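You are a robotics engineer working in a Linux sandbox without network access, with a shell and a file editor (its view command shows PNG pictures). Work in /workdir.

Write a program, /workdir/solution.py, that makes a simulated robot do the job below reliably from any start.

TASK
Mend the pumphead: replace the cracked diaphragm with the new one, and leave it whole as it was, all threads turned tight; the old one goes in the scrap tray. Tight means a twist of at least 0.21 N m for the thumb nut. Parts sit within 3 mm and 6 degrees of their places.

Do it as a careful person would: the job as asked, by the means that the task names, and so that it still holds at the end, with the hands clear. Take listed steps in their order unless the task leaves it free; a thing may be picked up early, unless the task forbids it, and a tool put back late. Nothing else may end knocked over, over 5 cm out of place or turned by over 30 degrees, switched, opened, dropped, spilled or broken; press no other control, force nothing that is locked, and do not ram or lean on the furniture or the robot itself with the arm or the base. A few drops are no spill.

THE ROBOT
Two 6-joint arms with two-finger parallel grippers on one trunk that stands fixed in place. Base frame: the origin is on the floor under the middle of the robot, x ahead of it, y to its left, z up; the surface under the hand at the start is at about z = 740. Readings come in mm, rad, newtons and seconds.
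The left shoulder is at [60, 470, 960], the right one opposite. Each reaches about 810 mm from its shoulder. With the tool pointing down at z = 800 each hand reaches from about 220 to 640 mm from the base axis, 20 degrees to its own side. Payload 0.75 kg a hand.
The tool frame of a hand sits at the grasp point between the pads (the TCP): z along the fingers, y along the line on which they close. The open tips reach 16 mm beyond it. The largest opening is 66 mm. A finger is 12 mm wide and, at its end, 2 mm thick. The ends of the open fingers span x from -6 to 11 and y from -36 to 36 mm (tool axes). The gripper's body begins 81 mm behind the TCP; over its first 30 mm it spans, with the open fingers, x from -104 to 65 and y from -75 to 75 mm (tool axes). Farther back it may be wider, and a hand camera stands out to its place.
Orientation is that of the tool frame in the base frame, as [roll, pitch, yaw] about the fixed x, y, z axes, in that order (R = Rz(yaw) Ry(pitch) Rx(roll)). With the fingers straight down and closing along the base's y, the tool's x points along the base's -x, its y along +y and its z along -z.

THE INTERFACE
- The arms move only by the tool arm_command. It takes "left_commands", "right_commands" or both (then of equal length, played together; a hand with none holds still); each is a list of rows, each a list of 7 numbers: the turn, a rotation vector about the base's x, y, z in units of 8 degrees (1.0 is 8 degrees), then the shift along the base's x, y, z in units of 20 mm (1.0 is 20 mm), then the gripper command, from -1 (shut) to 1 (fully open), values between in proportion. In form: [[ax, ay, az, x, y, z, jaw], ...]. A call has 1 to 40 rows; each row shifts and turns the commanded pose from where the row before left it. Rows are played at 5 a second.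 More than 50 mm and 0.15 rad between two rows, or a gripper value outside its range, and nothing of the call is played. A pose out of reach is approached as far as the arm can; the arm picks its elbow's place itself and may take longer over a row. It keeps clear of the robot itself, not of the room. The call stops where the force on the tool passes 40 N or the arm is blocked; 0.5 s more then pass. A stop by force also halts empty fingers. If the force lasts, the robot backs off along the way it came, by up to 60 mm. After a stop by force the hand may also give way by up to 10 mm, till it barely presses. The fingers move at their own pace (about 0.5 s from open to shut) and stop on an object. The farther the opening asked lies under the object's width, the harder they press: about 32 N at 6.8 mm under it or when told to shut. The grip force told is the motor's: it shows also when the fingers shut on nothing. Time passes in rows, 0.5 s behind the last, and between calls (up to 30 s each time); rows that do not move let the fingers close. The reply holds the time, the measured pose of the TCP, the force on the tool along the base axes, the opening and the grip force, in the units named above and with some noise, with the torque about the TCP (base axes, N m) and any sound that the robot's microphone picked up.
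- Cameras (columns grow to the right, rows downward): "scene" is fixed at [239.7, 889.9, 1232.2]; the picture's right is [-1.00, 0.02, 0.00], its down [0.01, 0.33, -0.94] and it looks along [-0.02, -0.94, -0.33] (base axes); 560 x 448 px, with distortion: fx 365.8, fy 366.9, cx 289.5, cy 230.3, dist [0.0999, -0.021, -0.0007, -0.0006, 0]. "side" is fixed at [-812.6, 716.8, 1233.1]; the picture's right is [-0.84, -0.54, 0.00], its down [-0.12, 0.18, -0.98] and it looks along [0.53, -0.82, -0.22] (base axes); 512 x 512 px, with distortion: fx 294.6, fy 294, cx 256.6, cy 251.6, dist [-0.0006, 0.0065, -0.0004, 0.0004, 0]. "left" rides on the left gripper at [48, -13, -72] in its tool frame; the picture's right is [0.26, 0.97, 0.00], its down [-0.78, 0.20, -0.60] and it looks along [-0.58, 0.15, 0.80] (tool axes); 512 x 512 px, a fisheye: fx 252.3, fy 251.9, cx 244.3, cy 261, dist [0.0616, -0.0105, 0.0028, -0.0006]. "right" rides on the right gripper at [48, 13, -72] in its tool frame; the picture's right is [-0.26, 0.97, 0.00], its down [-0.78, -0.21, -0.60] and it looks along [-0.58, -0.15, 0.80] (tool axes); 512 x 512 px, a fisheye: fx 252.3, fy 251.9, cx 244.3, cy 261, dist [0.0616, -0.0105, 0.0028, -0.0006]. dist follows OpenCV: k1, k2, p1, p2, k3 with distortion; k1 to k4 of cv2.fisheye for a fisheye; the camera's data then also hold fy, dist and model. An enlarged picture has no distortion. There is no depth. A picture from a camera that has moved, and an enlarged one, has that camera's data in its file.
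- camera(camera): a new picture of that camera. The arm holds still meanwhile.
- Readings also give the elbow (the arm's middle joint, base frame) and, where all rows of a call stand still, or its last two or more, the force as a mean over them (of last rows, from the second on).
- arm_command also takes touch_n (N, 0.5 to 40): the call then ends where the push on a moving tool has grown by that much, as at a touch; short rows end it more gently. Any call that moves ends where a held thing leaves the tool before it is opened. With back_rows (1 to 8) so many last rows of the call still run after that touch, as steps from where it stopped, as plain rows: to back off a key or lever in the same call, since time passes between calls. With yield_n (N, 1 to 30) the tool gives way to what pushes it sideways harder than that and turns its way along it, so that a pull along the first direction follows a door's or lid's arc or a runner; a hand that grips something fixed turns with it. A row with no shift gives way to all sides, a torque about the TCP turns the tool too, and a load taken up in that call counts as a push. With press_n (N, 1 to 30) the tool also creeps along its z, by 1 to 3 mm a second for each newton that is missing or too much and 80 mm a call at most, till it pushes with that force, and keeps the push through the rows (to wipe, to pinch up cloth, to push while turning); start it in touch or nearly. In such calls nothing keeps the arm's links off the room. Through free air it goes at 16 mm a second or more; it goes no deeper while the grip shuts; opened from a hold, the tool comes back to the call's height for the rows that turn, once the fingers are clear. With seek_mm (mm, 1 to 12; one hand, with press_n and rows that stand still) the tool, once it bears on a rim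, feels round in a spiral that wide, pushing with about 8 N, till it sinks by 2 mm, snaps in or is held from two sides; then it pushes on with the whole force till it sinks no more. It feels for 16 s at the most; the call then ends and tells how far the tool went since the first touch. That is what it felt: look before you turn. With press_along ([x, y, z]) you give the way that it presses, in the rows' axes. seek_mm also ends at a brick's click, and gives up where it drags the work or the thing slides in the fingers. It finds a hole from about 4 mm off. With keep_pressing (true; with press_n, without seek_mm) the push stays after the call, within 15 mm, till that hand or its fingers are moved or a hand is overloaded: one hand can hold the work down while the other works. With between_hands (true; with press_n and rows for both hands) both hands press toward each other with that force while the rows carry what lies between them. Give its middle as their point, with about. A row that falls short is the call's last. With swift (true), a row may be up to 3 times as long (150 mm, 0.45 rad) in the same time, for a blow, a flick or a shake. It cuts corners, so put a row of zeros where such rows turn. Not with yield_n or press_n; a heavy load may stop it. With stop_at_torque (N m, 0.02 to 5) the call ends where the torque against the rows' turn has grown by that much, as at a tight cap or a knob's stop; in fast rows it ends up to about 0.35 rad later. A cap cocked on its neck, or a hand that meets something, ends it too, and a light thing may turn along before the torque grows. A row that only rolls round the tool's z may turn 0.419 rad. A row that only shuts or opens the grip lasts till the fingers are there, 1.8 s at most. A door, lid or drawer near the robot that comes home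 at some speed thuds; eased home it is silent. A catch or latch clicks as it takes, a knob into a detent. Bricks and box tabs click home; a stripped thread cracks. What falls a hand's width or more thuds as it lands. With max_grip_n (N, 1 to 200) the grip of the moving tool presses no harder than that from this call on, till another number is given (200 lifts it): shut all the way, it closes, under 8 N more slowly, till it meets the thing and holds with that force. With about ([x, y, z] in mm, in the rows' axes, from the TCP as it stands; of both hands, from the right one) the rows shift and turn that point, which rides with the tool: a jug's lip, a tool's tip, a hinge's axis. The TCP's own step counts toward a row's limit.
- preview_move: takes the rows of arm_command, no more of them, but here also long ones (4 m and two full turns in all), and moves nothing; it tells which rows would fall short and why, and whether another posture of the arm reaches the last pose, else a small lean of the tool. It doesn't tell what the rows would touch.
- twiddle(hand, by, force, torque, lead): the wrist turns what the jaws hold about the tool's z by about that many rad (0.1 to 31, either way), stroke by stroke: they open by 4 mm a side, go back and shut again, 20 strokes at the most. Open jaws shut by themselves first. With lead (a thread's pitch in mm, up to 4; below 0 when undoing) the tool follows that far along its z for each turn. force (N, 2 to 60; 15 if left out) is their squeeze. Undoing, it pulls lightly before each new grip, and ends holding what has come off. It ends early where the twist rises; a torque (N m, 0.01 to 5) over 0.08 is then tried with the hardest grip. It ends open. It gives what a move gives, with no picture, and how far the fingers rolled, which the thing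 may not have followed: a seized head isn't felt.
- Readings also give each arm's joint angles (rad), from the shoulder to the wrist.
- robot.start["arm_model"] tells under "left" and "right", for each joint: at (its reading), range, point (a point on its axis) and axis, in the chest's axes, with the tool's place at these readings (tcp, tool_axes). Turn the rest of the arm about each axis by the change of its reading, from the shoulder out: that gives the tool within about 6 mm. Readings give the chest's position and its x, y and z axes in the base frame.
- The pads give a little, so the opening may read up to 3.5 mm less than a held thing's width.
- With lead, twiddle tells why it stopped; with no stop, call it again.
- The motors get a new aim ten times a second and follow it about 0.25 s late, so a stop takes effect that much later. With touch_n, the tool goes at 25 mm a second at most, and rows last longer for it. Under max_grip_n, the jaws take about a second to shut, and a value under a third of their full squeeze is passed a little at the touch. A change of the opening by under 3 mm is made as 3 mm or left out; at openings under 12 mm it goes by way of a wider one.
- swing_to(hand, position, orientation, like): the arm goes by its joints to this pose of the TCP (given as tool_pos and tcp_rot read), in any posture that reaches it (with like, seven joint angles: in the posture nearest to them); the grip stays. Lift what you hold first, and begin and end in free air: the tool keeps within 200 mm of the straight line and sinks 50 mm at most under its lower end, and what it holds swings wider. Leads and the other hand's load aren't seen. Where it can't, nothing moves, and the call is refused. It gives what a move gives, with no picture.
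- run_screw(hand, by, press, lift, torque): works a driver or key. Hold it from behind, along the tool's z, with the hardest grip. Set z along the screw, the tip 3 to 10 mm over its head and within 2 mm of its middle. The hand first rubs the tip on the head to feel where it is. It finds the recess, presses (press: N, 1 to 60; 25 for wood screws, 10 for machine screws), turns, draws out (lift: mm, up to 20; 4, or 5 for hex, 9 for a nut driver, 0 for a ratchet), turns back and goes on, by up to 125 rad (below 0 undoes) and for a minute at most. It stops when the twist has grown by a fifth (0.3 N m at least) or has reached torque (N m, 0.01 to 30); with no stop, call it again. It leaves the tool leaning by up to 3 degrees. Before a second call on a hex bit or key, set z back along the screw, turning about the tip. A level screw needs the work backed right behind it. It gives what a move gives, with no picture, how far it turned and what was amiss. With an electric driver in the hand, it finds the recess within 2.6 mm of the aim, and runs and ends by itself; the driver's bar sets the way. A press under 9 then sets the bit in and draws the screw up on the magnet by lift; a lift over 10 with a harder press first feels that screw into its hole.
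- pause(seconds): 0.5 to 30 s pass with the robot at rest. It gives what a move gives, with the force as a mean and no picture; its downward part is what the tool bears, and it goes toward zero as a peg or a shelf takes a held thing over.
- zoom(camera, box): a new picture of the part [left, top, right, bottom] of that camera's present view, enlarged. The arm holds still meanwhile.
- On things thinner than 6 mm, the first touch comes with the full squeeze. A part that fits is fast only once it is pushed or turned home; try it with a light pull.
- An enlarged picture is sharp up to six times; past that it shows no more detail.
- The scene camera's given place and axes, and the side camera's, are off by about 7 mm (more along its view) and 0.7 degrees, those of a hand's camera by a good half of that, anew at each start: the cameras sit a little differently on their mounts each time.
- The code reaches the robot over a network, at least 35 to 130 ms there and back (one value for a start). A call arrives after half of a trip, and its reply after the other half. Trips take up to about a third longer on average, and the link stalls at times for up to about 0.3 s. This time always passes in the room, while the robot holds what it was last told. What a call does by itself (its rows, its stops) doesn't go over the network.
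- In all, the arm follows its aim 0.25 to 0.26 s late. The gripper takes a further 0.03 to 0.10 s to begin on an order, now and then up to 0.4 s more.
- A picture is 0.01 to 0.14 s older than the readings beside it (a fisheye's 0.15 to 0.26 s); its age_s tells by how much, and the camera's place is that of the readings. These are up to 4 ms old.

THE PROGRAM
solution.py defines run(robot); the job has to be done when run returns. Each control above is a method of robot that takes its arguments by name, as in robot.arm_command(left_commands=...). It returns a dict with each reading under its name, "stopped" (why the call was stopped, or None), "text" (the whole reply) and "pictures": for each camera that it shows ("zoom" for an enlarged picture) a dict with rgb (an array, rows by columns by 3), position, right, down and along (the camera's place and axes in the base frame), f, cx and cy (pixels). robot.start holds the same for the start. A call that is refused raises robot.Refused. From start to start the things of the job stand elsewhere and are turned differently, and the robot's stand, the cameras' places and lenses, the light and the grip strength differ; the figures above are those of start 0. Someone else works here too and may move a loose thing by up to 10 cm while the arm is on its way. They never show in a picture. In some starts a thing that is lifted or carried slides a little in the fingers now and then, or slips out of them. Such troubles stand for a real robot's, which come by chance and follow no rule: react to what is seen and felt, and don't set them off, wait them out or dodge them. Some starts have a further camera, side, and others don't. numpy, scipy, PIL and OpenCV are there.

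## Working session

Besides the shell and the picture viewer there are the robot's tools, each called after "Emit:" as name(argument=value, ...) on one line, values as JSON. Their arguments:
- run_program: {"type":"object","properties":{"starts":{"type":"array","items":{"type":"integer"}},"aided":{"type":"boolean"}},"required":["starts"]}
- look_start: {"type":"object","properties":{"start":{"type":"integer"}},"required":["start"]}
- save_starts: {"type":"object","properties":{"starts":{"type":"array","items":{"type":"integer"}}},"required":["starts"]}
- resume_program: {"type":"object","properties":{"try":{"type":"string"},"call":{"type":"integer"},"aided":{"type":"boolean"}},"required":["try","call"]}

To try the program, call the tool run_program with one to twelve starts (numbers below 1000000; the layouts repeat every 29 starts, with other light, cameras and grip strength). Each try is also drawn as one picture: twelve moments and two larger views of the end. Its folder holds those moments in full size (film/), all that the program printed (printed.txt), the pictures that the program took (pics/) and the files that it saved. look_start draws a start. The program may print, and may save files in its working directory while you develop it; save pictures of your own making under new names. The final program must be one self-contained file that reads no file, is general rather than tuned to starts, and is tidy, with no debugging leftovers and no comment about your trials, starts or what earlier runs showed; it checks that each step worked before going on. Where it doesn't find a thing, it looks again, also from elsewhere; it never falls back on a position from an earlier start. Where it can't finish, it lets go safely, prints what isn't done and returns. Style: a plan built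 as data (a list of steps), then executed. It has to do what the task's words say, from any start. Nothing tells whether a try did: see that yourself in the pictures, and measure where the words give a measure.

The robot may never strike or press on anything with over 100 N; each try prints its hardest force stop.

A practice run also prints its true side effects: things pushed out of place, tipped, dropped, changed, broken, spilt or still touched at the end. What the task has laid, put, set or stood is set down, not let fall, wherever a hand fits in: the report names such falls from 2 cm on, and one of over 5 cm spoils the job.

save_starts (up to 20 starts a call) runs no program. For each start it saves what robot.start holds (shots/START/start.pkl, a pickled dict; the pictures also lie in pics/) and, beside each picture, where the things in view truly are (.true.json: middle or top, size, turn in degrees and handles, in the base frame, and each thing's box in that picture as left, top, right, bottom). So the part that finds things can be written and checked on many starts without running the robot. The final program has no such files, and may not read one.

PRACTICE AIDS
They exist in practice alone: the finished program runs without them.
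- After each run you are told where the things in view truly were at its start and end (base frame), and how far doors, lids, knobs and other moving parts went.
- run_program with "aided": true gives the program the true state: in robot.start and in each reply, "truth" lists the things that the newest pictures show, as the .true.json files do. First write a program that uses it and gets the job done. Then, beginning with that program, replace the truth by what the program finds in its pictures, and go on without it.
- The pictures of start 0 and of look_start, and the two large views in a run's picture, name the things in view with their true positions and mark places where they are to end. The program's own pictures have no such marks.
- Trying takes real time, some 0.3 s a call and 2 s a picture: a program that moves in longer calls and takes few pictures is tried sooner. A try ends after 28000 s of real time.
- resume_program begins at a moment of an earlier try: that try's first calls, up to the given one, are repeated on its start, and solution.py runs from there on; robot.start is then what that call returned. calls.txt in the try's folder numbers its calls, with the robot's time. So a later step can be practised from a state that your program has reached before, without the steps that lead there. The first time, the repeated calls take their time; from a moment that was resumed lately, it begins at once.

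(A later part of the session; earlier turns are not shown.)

```bash
cd /workdir/dev && ls -la && wc -l *.py && cat mk.sh log.py head.py devrun.py util.py
```

```text
total 288
drwxr-xr-x 2 agent agent  4096 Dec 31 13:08 .
drwxr-xr-x 7 agent agent  4096 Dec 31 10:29 ..
-rw-r--r-- 1 agent agent 14067 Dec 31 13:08 arm.py
-rw-r--r-- 1 agent agent  1826 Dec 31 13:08 devrun.py
-rw-r--r-- 1 agent agent  1918 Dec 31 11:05 dims.py
-rw-r--r-- 1 agent agent  1803 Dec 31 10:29 e1.py
-rw-r--r-- 1 agent agent   677 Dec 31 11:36 e2.py
-rw-r--r-- 1 agent agent  5253 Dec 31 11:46 e3.py
-rw-r--r-- 1 agent agent  5739 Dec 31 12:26 e4.py
-rw-r--r-- 1 agent agent   895 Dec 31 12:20 e5.py
-rw-r--r-- 1 agent agent  3910 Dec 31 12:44 e6.py
-rw-r--r-- 1 agent agent   360 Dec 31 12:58 head.py
-rw-r--r-- 1 agent agent 29028 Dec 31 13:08 job.py
-rw-r--r-- 1 agent agent   531 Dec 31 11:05 kin.py
-rw-r--r-- 1 agent agent 70460 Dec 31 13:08 lib.py
-rw-r--r-- 1 agent agent  2001 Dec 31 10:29 lib0.py
-rw-r--r-- 1 agent agent  1780 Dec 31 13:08 log.py
-rwxr-xr-x 1 agent agent   396 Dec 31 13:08 mk.sh
-rw-r--r-- 1 agent agent  1987 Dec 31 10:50 model.py
-rw-r--r-- 1 agent agent  1527 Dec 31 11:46 model2.py
-rw-r--r-- 1 agent agent  1060 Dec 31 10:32 t1.py
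-rw-r--r-- 1 agent agent  1024 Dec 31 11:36 t10.py
-rw-r--r-- 1 agent agent  2766 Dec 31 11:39 t11.py
-rw-r--r-- 1 agent agent  1088 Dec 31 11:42 t12.py
-rw-r--r-- 1 agent agent   383 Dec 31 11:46 t13.py
-rw-r--r-- 1 agent agent   426 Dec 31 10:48 t2.py
-rw-r--r-- 1 agent agent   764 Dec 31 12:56 t20.py
-rw-r--r-- 1 agent agent  1352 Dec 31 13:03 t21.py
-rw-r--r-- 1 agent agent  2511 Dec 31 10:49 t3.py
-rw-r--r-- 1 agent agent  1481 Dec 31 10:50 t4.py
-rw-r--r-- 1 agent agent   425 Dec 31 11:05 t5.py
-rw-r--r-- 1 agent agent  2252 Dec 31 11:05 t6.py
-rw-r--r-- 1 agent agent   357 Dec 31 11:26 t7.py
-rw-r--r-- 1 agent agent  1493 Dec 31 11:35 t8.py
-rw-r--r-- 1 agent agent  1596 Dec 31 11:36 t9.py
-rw-r--r-- 1 agent agent  9748 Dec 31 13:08 things.py
-rw-r--r-- 1 agent agent  1203 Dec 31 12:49 util.py
-rw-r--r-- 1 agent agent 13651 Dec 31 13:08 vis.py
   288 arm.py
    31 devrun.py
    34 dims.py
    25 e1.py
    13 e2.py
    70 e3.py
    72 e4.py
    14 e5.py
    61 e6.py
    12 head.py
   578 job.py
    10 kin.py
  1427 lib.py
    33 lib0.py
    31 log.py
    32 model.py
    26 model2.py
    20 t1.py
    15 t10.py
    41 t11.py
    13 t12.py
     6 t13.py
     9 t2.py
    13 t20.py
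    22 t21.py
    28 t3.py
    21 t4.py
     9 t5.py
    31 t6.py
     7 t7.py
    23 t8.py
    23 t9.py
   170 things.py
    23 util.py
   317 vis.py
  3548 total
#!/bin/bash
# mk.sh [run step [last]]
cd /workdir/dev
cat log.py head.py vis.py things.py arm.py job.py > lib.py
cp lib.py ../solution.py
if [ -n "$2" ]; then echo "RESUME=('$1',$2)"; grep "=== STEP $2 " ../runs/$1/notes.txt >&2; else echo "RESUME=None"; fi >> ../solution.py
echo "LAST=${3:-99}" >> ../solution.py
cat devrun.py >> ../solution.py; cat devrun.py >> lib.py
python3 -c "import lib"
import numpy as np, pickle, cv2, time
class Log:
    def __init__(s,robot):
        s.r=robot; s.start=robot.start; s.Refused=robot.Refused; s.f=open('log.pkl','wb'); s.t=open('notes.txt','w'); s.n=0; s.truth=[]; s.put('start',{},robot.start)
        global LOG; LOG=s
    def put(s,name,kw,r):
        q=dict(r); q['pictures']={c:{**{k:v for k,v in p.items() if k!='rgb'},'png':cv2.imencode('.png',p['rgb'])[1]} for c,p in r.get('pictures',{}).items()}
        pickle.dump((s.n,name,kw,q),s.f); s.f.flush()
        if r.get('truth'): s.truth=r['truth']
        extra=[l for l in r['text'].split('\n') if not l.startswith(('left_','right_','chest','time','stops so far','stopped')) and 'joints allow' not in l]
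        if name not in('camera','zoom') and (extra or r['stopped']): note('  >>',name,{k:v for k,v in kw.items() if 'commands' not in k},r['stopped'],extra)
    def __getattr__(s,name):
        def f(**kw):
            r=getattr(s.r,name)(**kw); s.n+=1; s.put(name,kw,r); return r
        return f
LOG=None
np.set_printoptions(precision=2,suppress=True,linewidth=200)
def note(*a):
    if LOG: print(LOG.n,*[round(float(x),2) if isinstance(x,(float,np.floating)) else x for x in a],file=LOG.t,flush=True)
def keep(name,obj):
    if LOG: pickle.dump((LOG.n,name,None,obj),LOG.f)
def truth(name):
    return [(t['centre'],t['yaw'],t['tilt']) for t in LOG.truth if name in t['name'] and 'centre' in t]
import sys,copy,traceback
D=np.r_[1,1,1,57.3,57.3,57.3]
def WHO(): return sys._getframe(2).f_code.co_name+'<'+sys._getframe(3).f_code.co_name
ORIGIN=[None]
def TRUE(part):
    if ORIGIN[0] is None: return ''
    n='nut' if 'nut' in part.name else part.name
    return 'true '+' '.join(f'{np.rint(np.array(c)-ORIGIN[0]).astype(int)} y{y:.0f} t{t}' for c,y,t in truth(n))
"""Mends the pump head: takes it apart, swaps the cracked diaphragm for the new one and builds it up again."""

import functools
import itertools
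from dataclasses import dataclass

import cv2
import numpy as np
from scipy import ndimage
from scipy.optimize import least_squares
from scipy.spatial import ConvexHull
from scipy.spatial.transform import Rotation


SHAPES={k:v for k,v in globals().items() if isinstance(v,Shape)}
def dump(job):
    d={k:v for k,v in vars(job).items() if k not in('arms','parts','views')}
    d['arms']=[{k:(v.name if isinstance(v,Part) else v) for k,v in vars(a).items() if k!='robot'} for a in job.arms]
    d['parts']={n:{k:v for k,v in vars(p).items() if k!='shape'} for n,p in job.parts.items()}; d['origin']=ORIGIN[0]; d['start']={k:v for k,v in START[0].items()}
    return d
def restore(job,d):
    d=copy.deepcopy(d); ORIGIN[0]=d.pop('origin'); d.pop('start')
    for n,p in d.pop('parts').items(): vars(job.parts[n]).update(p)
    for a,s in zip(job.arms,d.pop('arms')): vars(a).update(s); a.part=a.part and job.parts[a.part]
    vars(job).update(d)
START=[None]
def run(robot):
    robot=Log(robot); first=0; t0=time.time()
    if RESUME:
        first,state=RESUME[1],pickle.load(open(f'/workdir/runs/{RESUME[0]}/state{RESUME[1]}.pkl','rb')); robot.start=state['start']
    elif truth('head cover'): ORIGIN[0]=np.r_[truth('head cover')[0][0][:2],740]
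    START[0]=dict(robot.start); START[0]['pictures']={k:v for k,v in robot.start['pictures'].items() if k in('left','right')}
    job=Job(robot)
    if RESUME: restore(job,state)
    for k,step in list(enumerate(PLAN))[first:LAST]:
        pickle.dump(dump(job),open(f'state{k}.pkl','wb')); note('=== STEP',k,step[0],step[2],round(time.time()-t0),round(time.process_time()))
        try:
            if 'carry_out' in globals():
                if not carry_out(job,step): print('GAVE UP',step[0],step[2]); return
            else: step[1](job,*([job.parts[step[2]]] if step[2] else []))
        except Exception as e:
            note(traceback.format_exc()); print('FAILED',step[0],step[2],repr(e)); return
    note('=== END',round(time.time()-t0),round(time.process_time())); print('DONE')
import pickle,cv2,numpy as np,glob
from PIL import Image
def load(run):
    run=sorted(glob.glob(f'/workdir/runs/{run}'))[-1]
    f=open(glob.glob(run+'/**/log.pkl',recursive=True)[0],'rb'); L=[]
    while True:
        try: e=pickle.load(f)
        except Exception: break
        if isinstance(e[3],dict):
            for p in e[3].get('pictures',{}).values(): p['rgb']=cv2.imdecode(p.pop('png'),1)
        L.append(e)
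    return L
def tile(ims,cols,sz=None,out='/tmp/m.png'):
    ims=[np.clip(i,0,255).astype(np.uint8) for i in ims]
    ims=[i if i.ndim==3 else np.dstack([i]*3) for i in ims]
    if sz: ims=[cv2.resize(i,None,fx=sz/max(i.shape[:2]),fy=sz/max(i.shape[:2]),interpolation=cv2.INTER_AREA if sz<max(i.shape[:2]) else cv2.INTER_CUBIC) for i in ims]
    h=max(i.shape[0] for i in ims); w=max(i.shape[1] for i in ims); rows=-(-len(ims)//cols)
    W=np.zeros((rows*h,cols*w,3),np.uint8)
    for k,i in enumerate(ims): W[k//cols*h:k//cols*h+i.shape[0],k%cols*w:k%cols*w+i.shape[1]]=i
    Image.fromarray(W).save(out)
def looks(run):
    L=load(run); pics={e[0]:list(e[3]['pictures'].values())[0] for e in L if e[1]=='camera'}
    return L,[(e[0],*e[3],pics[e[0]]) for e in L if e[1]=='look']
```

```bash
cd /workdir/dev && cat arm.py
```

```text
# ---------------------------------------------------------------- the arms

JOINTS = [0, 1, 3, 4, 5, 6]
STRETCH = 600.0
DECK_FRONT, DECK_TOP = 188.0, 858.0
TRAVEL_HEIGHT = 192.0
JERK = np.array([0.8, 1.5, 2.0, 1.5, 2.0, 2.0]) * 1e-3
# How far off they may be: the arm's stand, its joints' zeros, their bend under load and the camera's mount.
ERROR_SPREAD = np.r_[40, 40, 5, np.radians([0.5, 0.5, 8]), np.radians([0.1, 1, 1, 3, 2.5, 2]),
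                     1e-6, 4e-3, 5e-3, 8e-3, 8e-3, 1e-6, 3, 3, 4, np.radians([0.3, 0.3, 0.3])]


class Trouble(Exception):
    """A step did not come out as it should."""


def require(condition, complaint):
    if not condition:
        raise Trouble(complaint)


def turn_between(a, b, axis):
    return np.arctan2(np.cross(a, b) @ axis, a @ b - (a @ axis) * (b @ axis))


class Arm:
    """One arm with its hand and camera. Its poses are true ones, in the frame that the pump had at first."""

    def __init__(self, robot, side):
        self.robot, self.side = robot, side
        model = robot.start["arm_model"][side]
        chest = np.array(robot.start["chest position"])
        self.zero = np.array(model["at"])[JOINTS]
        self.limits = np.array(model["range"])[JOINTS]
        self.pivots = np.array(model["point"])[JOINTS] + chest
        self.axes = unit(np.array(model["axis"])[JOINTS])
        self.tool = frame(model["tcp"] + chest, rot(rotvec(np.array(model["tool_axes"]).T)))
        self.hand_length = np.linalg.norm(self.tool[:3, 3] - self.pivots[4])
        self.read(robot.start)
        self.aim = self.chain(self.q)[0]
        self.lead = np.zeros((2, 6))
        self.jaw = 1.0
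        self.told_mount = inv(self.aim) @ Picture(robot.start["pictures"][side]).told
        self.stand = frame(-UP * BENCH_HEIGHT)
        self.errors = np.zeros(len(ERROR_SPREAD))
        self.pump_views, self.finger_views = [], []
        self.outward = np.sign(self.pivots[1, 1])
        self.home = inv(self.stand) @ self.upright([330, 400 * self.outward, 290])
        self.at_home = False
        self.part = self.held = None

    def read(self, reply):
        told = frame(reply[f"{self.side}_tool_pos"],
                     Rotation.from_euler("xyz", reply[f"{self.side}_tcp_rot"]).as_matrix())
        self.q = self.unchain(told)
        self.opening = reply[f"{self.side}_grip_width"]
        self.torque = -told[:3, 2] @ reply[f"{self.side}_wrist_torque"]
        self.force = reply[f"{self.side}_contact_force"]  # dev
        return reply

    def chain(self, q):
        """The tool's pose and the joints' pivots and axes at these readings, in the base frame."""
        T, pivots, axes = np.eye(4), [], []
        for pivot, axis, angle in zip(self.pivots, self.axes, q - self.zero):
            pivots.append(apply(T, pivot))
            axes.append(T[:3, :3] @ axis)
            R = rot(axis * angle)
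            T = T @ frame(pivot - R @ pivot, R)
        return T @ self.tool, np.array(pivots), np.array(axes)

    def unchain(self, T):
        """The readings at which the tool has this pose in the base frame, elbow up."""
        a, (_, shoulder, elbow, _, wrist, _) = self.axes, self.pivots
        move = T @ inv(self.tool)
        goal, upper, fore = apply(move, wrist) - shoulder, elbow - shoulder, wrist - elbow
        cosine = (goal @ goal - upper @ upper - fore @ fore) / (2 * np.sqrt((upper @ upper) * (fore @ fore)))
        d = np.zeros(6)
        d[2] = np.arccos(np.clip(cosine, -1, 1)) - turn_between(upper, fore, a[2])
        d[0] = turn_between(wrist - shoulder, goal, a[0])
        d[1] = turn_between(upper + rot(a[2] * d[2]) @ fore, rot(-a[0] * d[0]) @ goal, a[1])
        rest = (rot(a[0] * d[0]) @ rot(a[1] * d[1]) @ rot(a[2] * d[2])).T @ move[:3, :3]
        bend = turn_between(a[3], a[5], a[4])
        d[4] = np.sign(bend) * np.arccos(np.clip(a[3] @ rest @ a[5], -1, 1)) - bend
        d[3] = turn_between(rot(a[4] * d[4]) @ a[5], rest @ a[5], a[3])
        d[5] = turn_between(a[4], (rot(a[3] * d[3]) @ rot(a[4] * d[4])).T @ rest @ a[4], a[5])
        return (self.zero + d + np.pi) % (2 * np.pi) - np.pi

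    @property
    def base(self):
        return motion(self.errors[:6]) @ self.stand

    @property
    def mount(self):
        return motion(self.errors[18:]) @ self.told_mount

    @property
    def shoulder(self):
        return apply(self.base, self.pivots[1])

    @property
    def pose(self):
        return self.place(self.q)

    def load(self, q):
        """About the torque that the arm's weight puts on each joint."""
        T, pivots, axes = self.chain(q)
        lumps = (np.array([pivots[1], pivots[2], pivots[4]]) + [pivots[2], pivots[4], T[:3, 3]]) / 2
        levers = np.array([(lumps[first:] - pivot).sum(0) for first, pivot in zip((0, 0, 1, 2, 2, 2), pivots)])
        return 0.008 * (levers[:, 0] * axes[:, 1] - levers[:, 1] * axes[:, 0])

    def misreading(self, q):
        """How far the joints truly are from their readings: an offset, and a bend under load."""
        return self.errors[6:12] + self.errors[12:18] * self.load(q)

    def softness(self, q):
        """How far each joint sags from its aim, and the play that friction leaves to either side of that."""
        load = self.load(q)[1]
        return np.array([[0, 1.5 + 2.45 * load, 7.5, 0, 0, 0], [2.0, 3 + 1.7 * load, 9, 3.5, 4, 2]]) * 1e-3

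    def place(self, q):
        return self.base @ self.chain(q + self.misreading(q))[0]

    def joints_for(self, T):
        true = self.unchain(inv(self.base) @ T)
        return true - self.misreading(true - self.misreading(true))

    def distance(self, T):
        return np.linalg.norm((T[:3, 3] - self.shoulder)[:2])

    def stretch(self, T):
        return np.linalg.norm(T[:3, 3] - self.hand_length * T[:3, 2] - self.shoulder)

    def reaches(self, T, opening):
        """Whether the joints allow the pose, with the hand clear of the robot's own deck."""
        if self.stretch(T) > STRETCH:
            return False
        q = self.joints_for(T)
        x, _, z = apply(self.chain(q)[0], hand_points(opening)).T
        return not ((x < DECK_FRONT) & (z < DECK_TOP)).any() and (np.abs(q - self.limits.mean(1))
                                                                  < np.ptp(self.limits, axis=1) / 2 - 0.14).all()

    def upright(self, position, roll=0.0):
        """The pose with the fingers down at a place; at no roll, the camera is on the shoulder's side."""
        x = rot(UP * roll) @ unit((self.shoulder - position) * [1, 1, 0])
        return frame(position, np.array([x, np.cross(-UP, x), -UP]).T)

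    def leaned(self, T, limit=STRETCH - 12):
        """The pose, leaning about the fingers' pads toward the shoulder just as far as the arm's reach needs."""
        pads = apply(T, UP * 11)
        step = frame(pads, rot(unit(np.cross(UP, self.shoulder - pads)) * np.radians(0.25))) @ frame(-pads)
        for _ in range(200):
            if self.stretch(T) < limit:
                break
            T = step @ T
        return T

    def lookout(self, position, roll=0.0):
        """A pose high over a place, or as near to that as the arm gets."""
        away = (position - self.shoulder) * [1, 1, 0]
        return self.leaned(self.upright(position + unit(away) * np.clip(np.linalg.norm(away), 260, 620) - away, roll), 580)

    def calibrate(self):
        """Fit the arm's and the camera's errors to all sightings of the pump and of the fingers."""
        def misfit(x):
            self.errors = x * ERROR_SPREAD
            mount = self.mount
            return np.concatenate([x] + [w @ twist(self.place(q) @ mount @ T) for q, T, w in self.pump_views]
                                  + [w @ twist(mount @ T) for T, w in self.finger_views])

        misfit(least_squares(misfit, self.errors / ERROR_SPREAD, loss="soft_l1", f_scale=3, max_nfev=25).x)

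    def look(self, check_mount=False):
        self.read(self.robot.pause(seconds=0.5))
        pic = Picture(self.robot.camera(camera=self.side)["pictures"][self.side])
        if check_mount:
            shifts = [np.zeros(3)] if self.finger_views else np.vstack([np.zeros(3), 5 * np.eye(3), -5 * np.eye(3)])
            fit = best_fit(Fit(pic, fingers(self.opening, DARK), inv(self.mount) @ frame(shift), (4, 4, 4, 0.3, 0.3, 0.3),
                               reaches=(14, 10, 6, 4, 2), prior=inv(self.mount)) for shift in shifts)
            if fit.share > 0.8:
                self.finger_views.append((fit.pose, fit.trust(0.3, 0.001)))
                self.calibrate()
            note("fingers", self.side, fit.share)  # dev
        keep("look", (WHO(), self.side, self.pose, self.mount, self.opening))  # dev
        return View(pic, self.pose @ self.mount, [(fingers(self.opening), inv(self.mount))])

    def play(self, rows, **options):
        for first in range(0, len(rows), 40):
            commands = [[float(v) for v in (*row, self.jaw)] for row in rows[first:first + 40]]
            reply = self.read(self.robot.arm_command(**{f"{self.side}_commands": commands}, **options))
            if reply["stopped"] or "out of reach" in reply["text"]:
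                self.aim = self.chain(self.q)[0]
                raise Trouble(reply["stopped"] or f"the {self.side} arm fell short")

    def send(self, aims):
        """Lead the robot's aim through these joint readings."""
        rows = []
        for aim in aims:
            T = self.chain(aim)[0]
            row = np.r_[rotvec(T @ inv(self.aim)) / np.radians(8), (T[:3, 3] - self.aim[:3, 3]) / 20]
            parts = int(max(np.linalg.norm(row[:3]) / 1.05, np.linalg.norm(row[3:]) / 2.4)) + 1
            rows += [row / parts] * parts
            self.aim = T
        self.at_home = False
        self.play(rows)

    def follow(self, path, gain=1.0):
        """Go through joint readings, each joint's aim leading by its play, and come to rest in the middle of it."""
        before, aims = self.q, []
        for q in path:
            way = np.sign(q - before) * ramp(np.abs(q - before), 1e-4, 4e-4)
            sag, play = self.softness(q)
            middle = q - sag + (self.lead[0] - self.lead[1]) / 2
            aims.append(middle + gain * way * (play + self.lead.mean(0)))
            before = q
        self.send(aims + [aims[-1], middle])

    def move(self, *goals, step=20.0):
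        """Go along straight lines through the goals; the wrist rolls within its range."""
        T, q, path = self.pose, self.q, []
        for goal in goals:
            end = self.joints_for(goal)
            count = int(max(np.linalg.norm(goal[:3, 3] - T[:3, 3]) / step, abs(end[5] - q[5]) / 0.13,
                            np.linalg.norm(goal[:3, 2] - T[:3, 2]) / 0.06)) + 1
            for t in np.linspace(0, 1, count + 1)[1:]:
                between = T + t * (goal - T)
                z = unit(between[:3, 2])
                x = unit(np.cross(T[:3, 1], z))
                joints = self.joints_for(frame(between[:3, 3], np.array([x, np.cross(z, x), z]).T))
                path.append(np.r_[joints[:5], q[5] + t * (end[5] - q[5])])
            T, q = goal, end
        self.follow(path)

    def aloft(self, T):
        return self.leaned(raised(T, max(TRAVEL_HEIGHT - T[2, 3], 0)))

    def travel(self, goal):
        """Go to a pose over the top of everything, unless it is close by."""
        here = self.pose
        near = np.linalg.norm((goal - here)[:2, 3]) < 15 and abs(self.joints_for(goal)[5] - self.q[5]) < 0.2
        self.move(*([] if near else [self.aloft(here), self.aloft(goal)]), goal)

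    def go_home(self):
        """Swing aside; from then on, the robot's aim is known exactly."""
        if not self.at_home:
            if self.pose[2, 3] < TRAVEL_HEIGHT + 50:
                self.move(self.aloft(self.pose), self.leaned(raised(self.aloft(self.pose), 70)))
            self.read(self.robot.swing_to(hand=self.side, position=self.home[:3, 3].tolist(),
                                          orientation=Rotation.from_matrix(self.home[:3, :3]).as_euler("xyz").tolist()))
            self.aim, self.at_home = self.home, True

    def settle(self, goal, across=0.6, height=1.0, angle=0.7, tries=6):
        """Close in on a pose, each time with only those joints whose help outweighs their jerk."""
        weight = 1 / np.r_[across, across, height, np.radians([angle, angle, angle / 2])]
        for left in range(tries, -1, -1):
            T = self.pose
            error = weight * np.r_[goal[:3, 3] - T[:3, 3], rotvec(goal @ inv(T))]
            if not left or max(np.linalg.norm(error[:2]), *np.abs(error)) < 1:
                return
            nudged = [self.place(self.q + d) for d in np.eye(6) * 1e-4]
            J = np.array([weight * np.r_[N[:3, 3] - T[:3, 3], rotvec(N @ inv(T))] for N in nudged]).T / 1e-4
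            choices = []
            for used in list(itertools.product((0, 1), repeat=6))[1:]:
                A = J * used
                step = np.linalg.solve(A.T @ A + 100 * np.eye(6), A.T @ error)
                jerk = JERK * np.linalg.norm(A, axis=0)
                choices.append((np.sum((A @ step - error) ** 2) + jerk @ jerk, step))
            step = min(choices, key=lambda choice: choice[0])[1]
            target = self.q + step
            self.follow([target], gain=0.9)
            short = 0.4 * (target - self.q) * np.array([step > 4e-4, -1.0 * (step < -4e-4)])
            bound = 0.5 * self.softness(target)[1]
            self.lead = np.clip(self.lead + short, -bound, bound)

    def grip(self, opening, force=200):
        self.jaw = opening / 33 - 1
        self.play(np.zeros((3, 6)), max_grip_n=force)

    def roll(self, by, pace=0.36):
        """Turn only the wrist's last joint; seen from above, a positive angle is anticlockwise."""
        count = int(abs(by) / pace) + 1
        turn = -self.aim[:3, 2] * by
        self.aim = frame(self.aim[:3, 3], rot(turn) @ self.aim[:3, :3])
        self.play([np.r_[turn / count / np.radians(8), 0, 0, 0]] * count)

    def roll_to(self, angle, pace=0.36):
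        self.roll(angle - self.unchain(self.aim)[5], pace)
```

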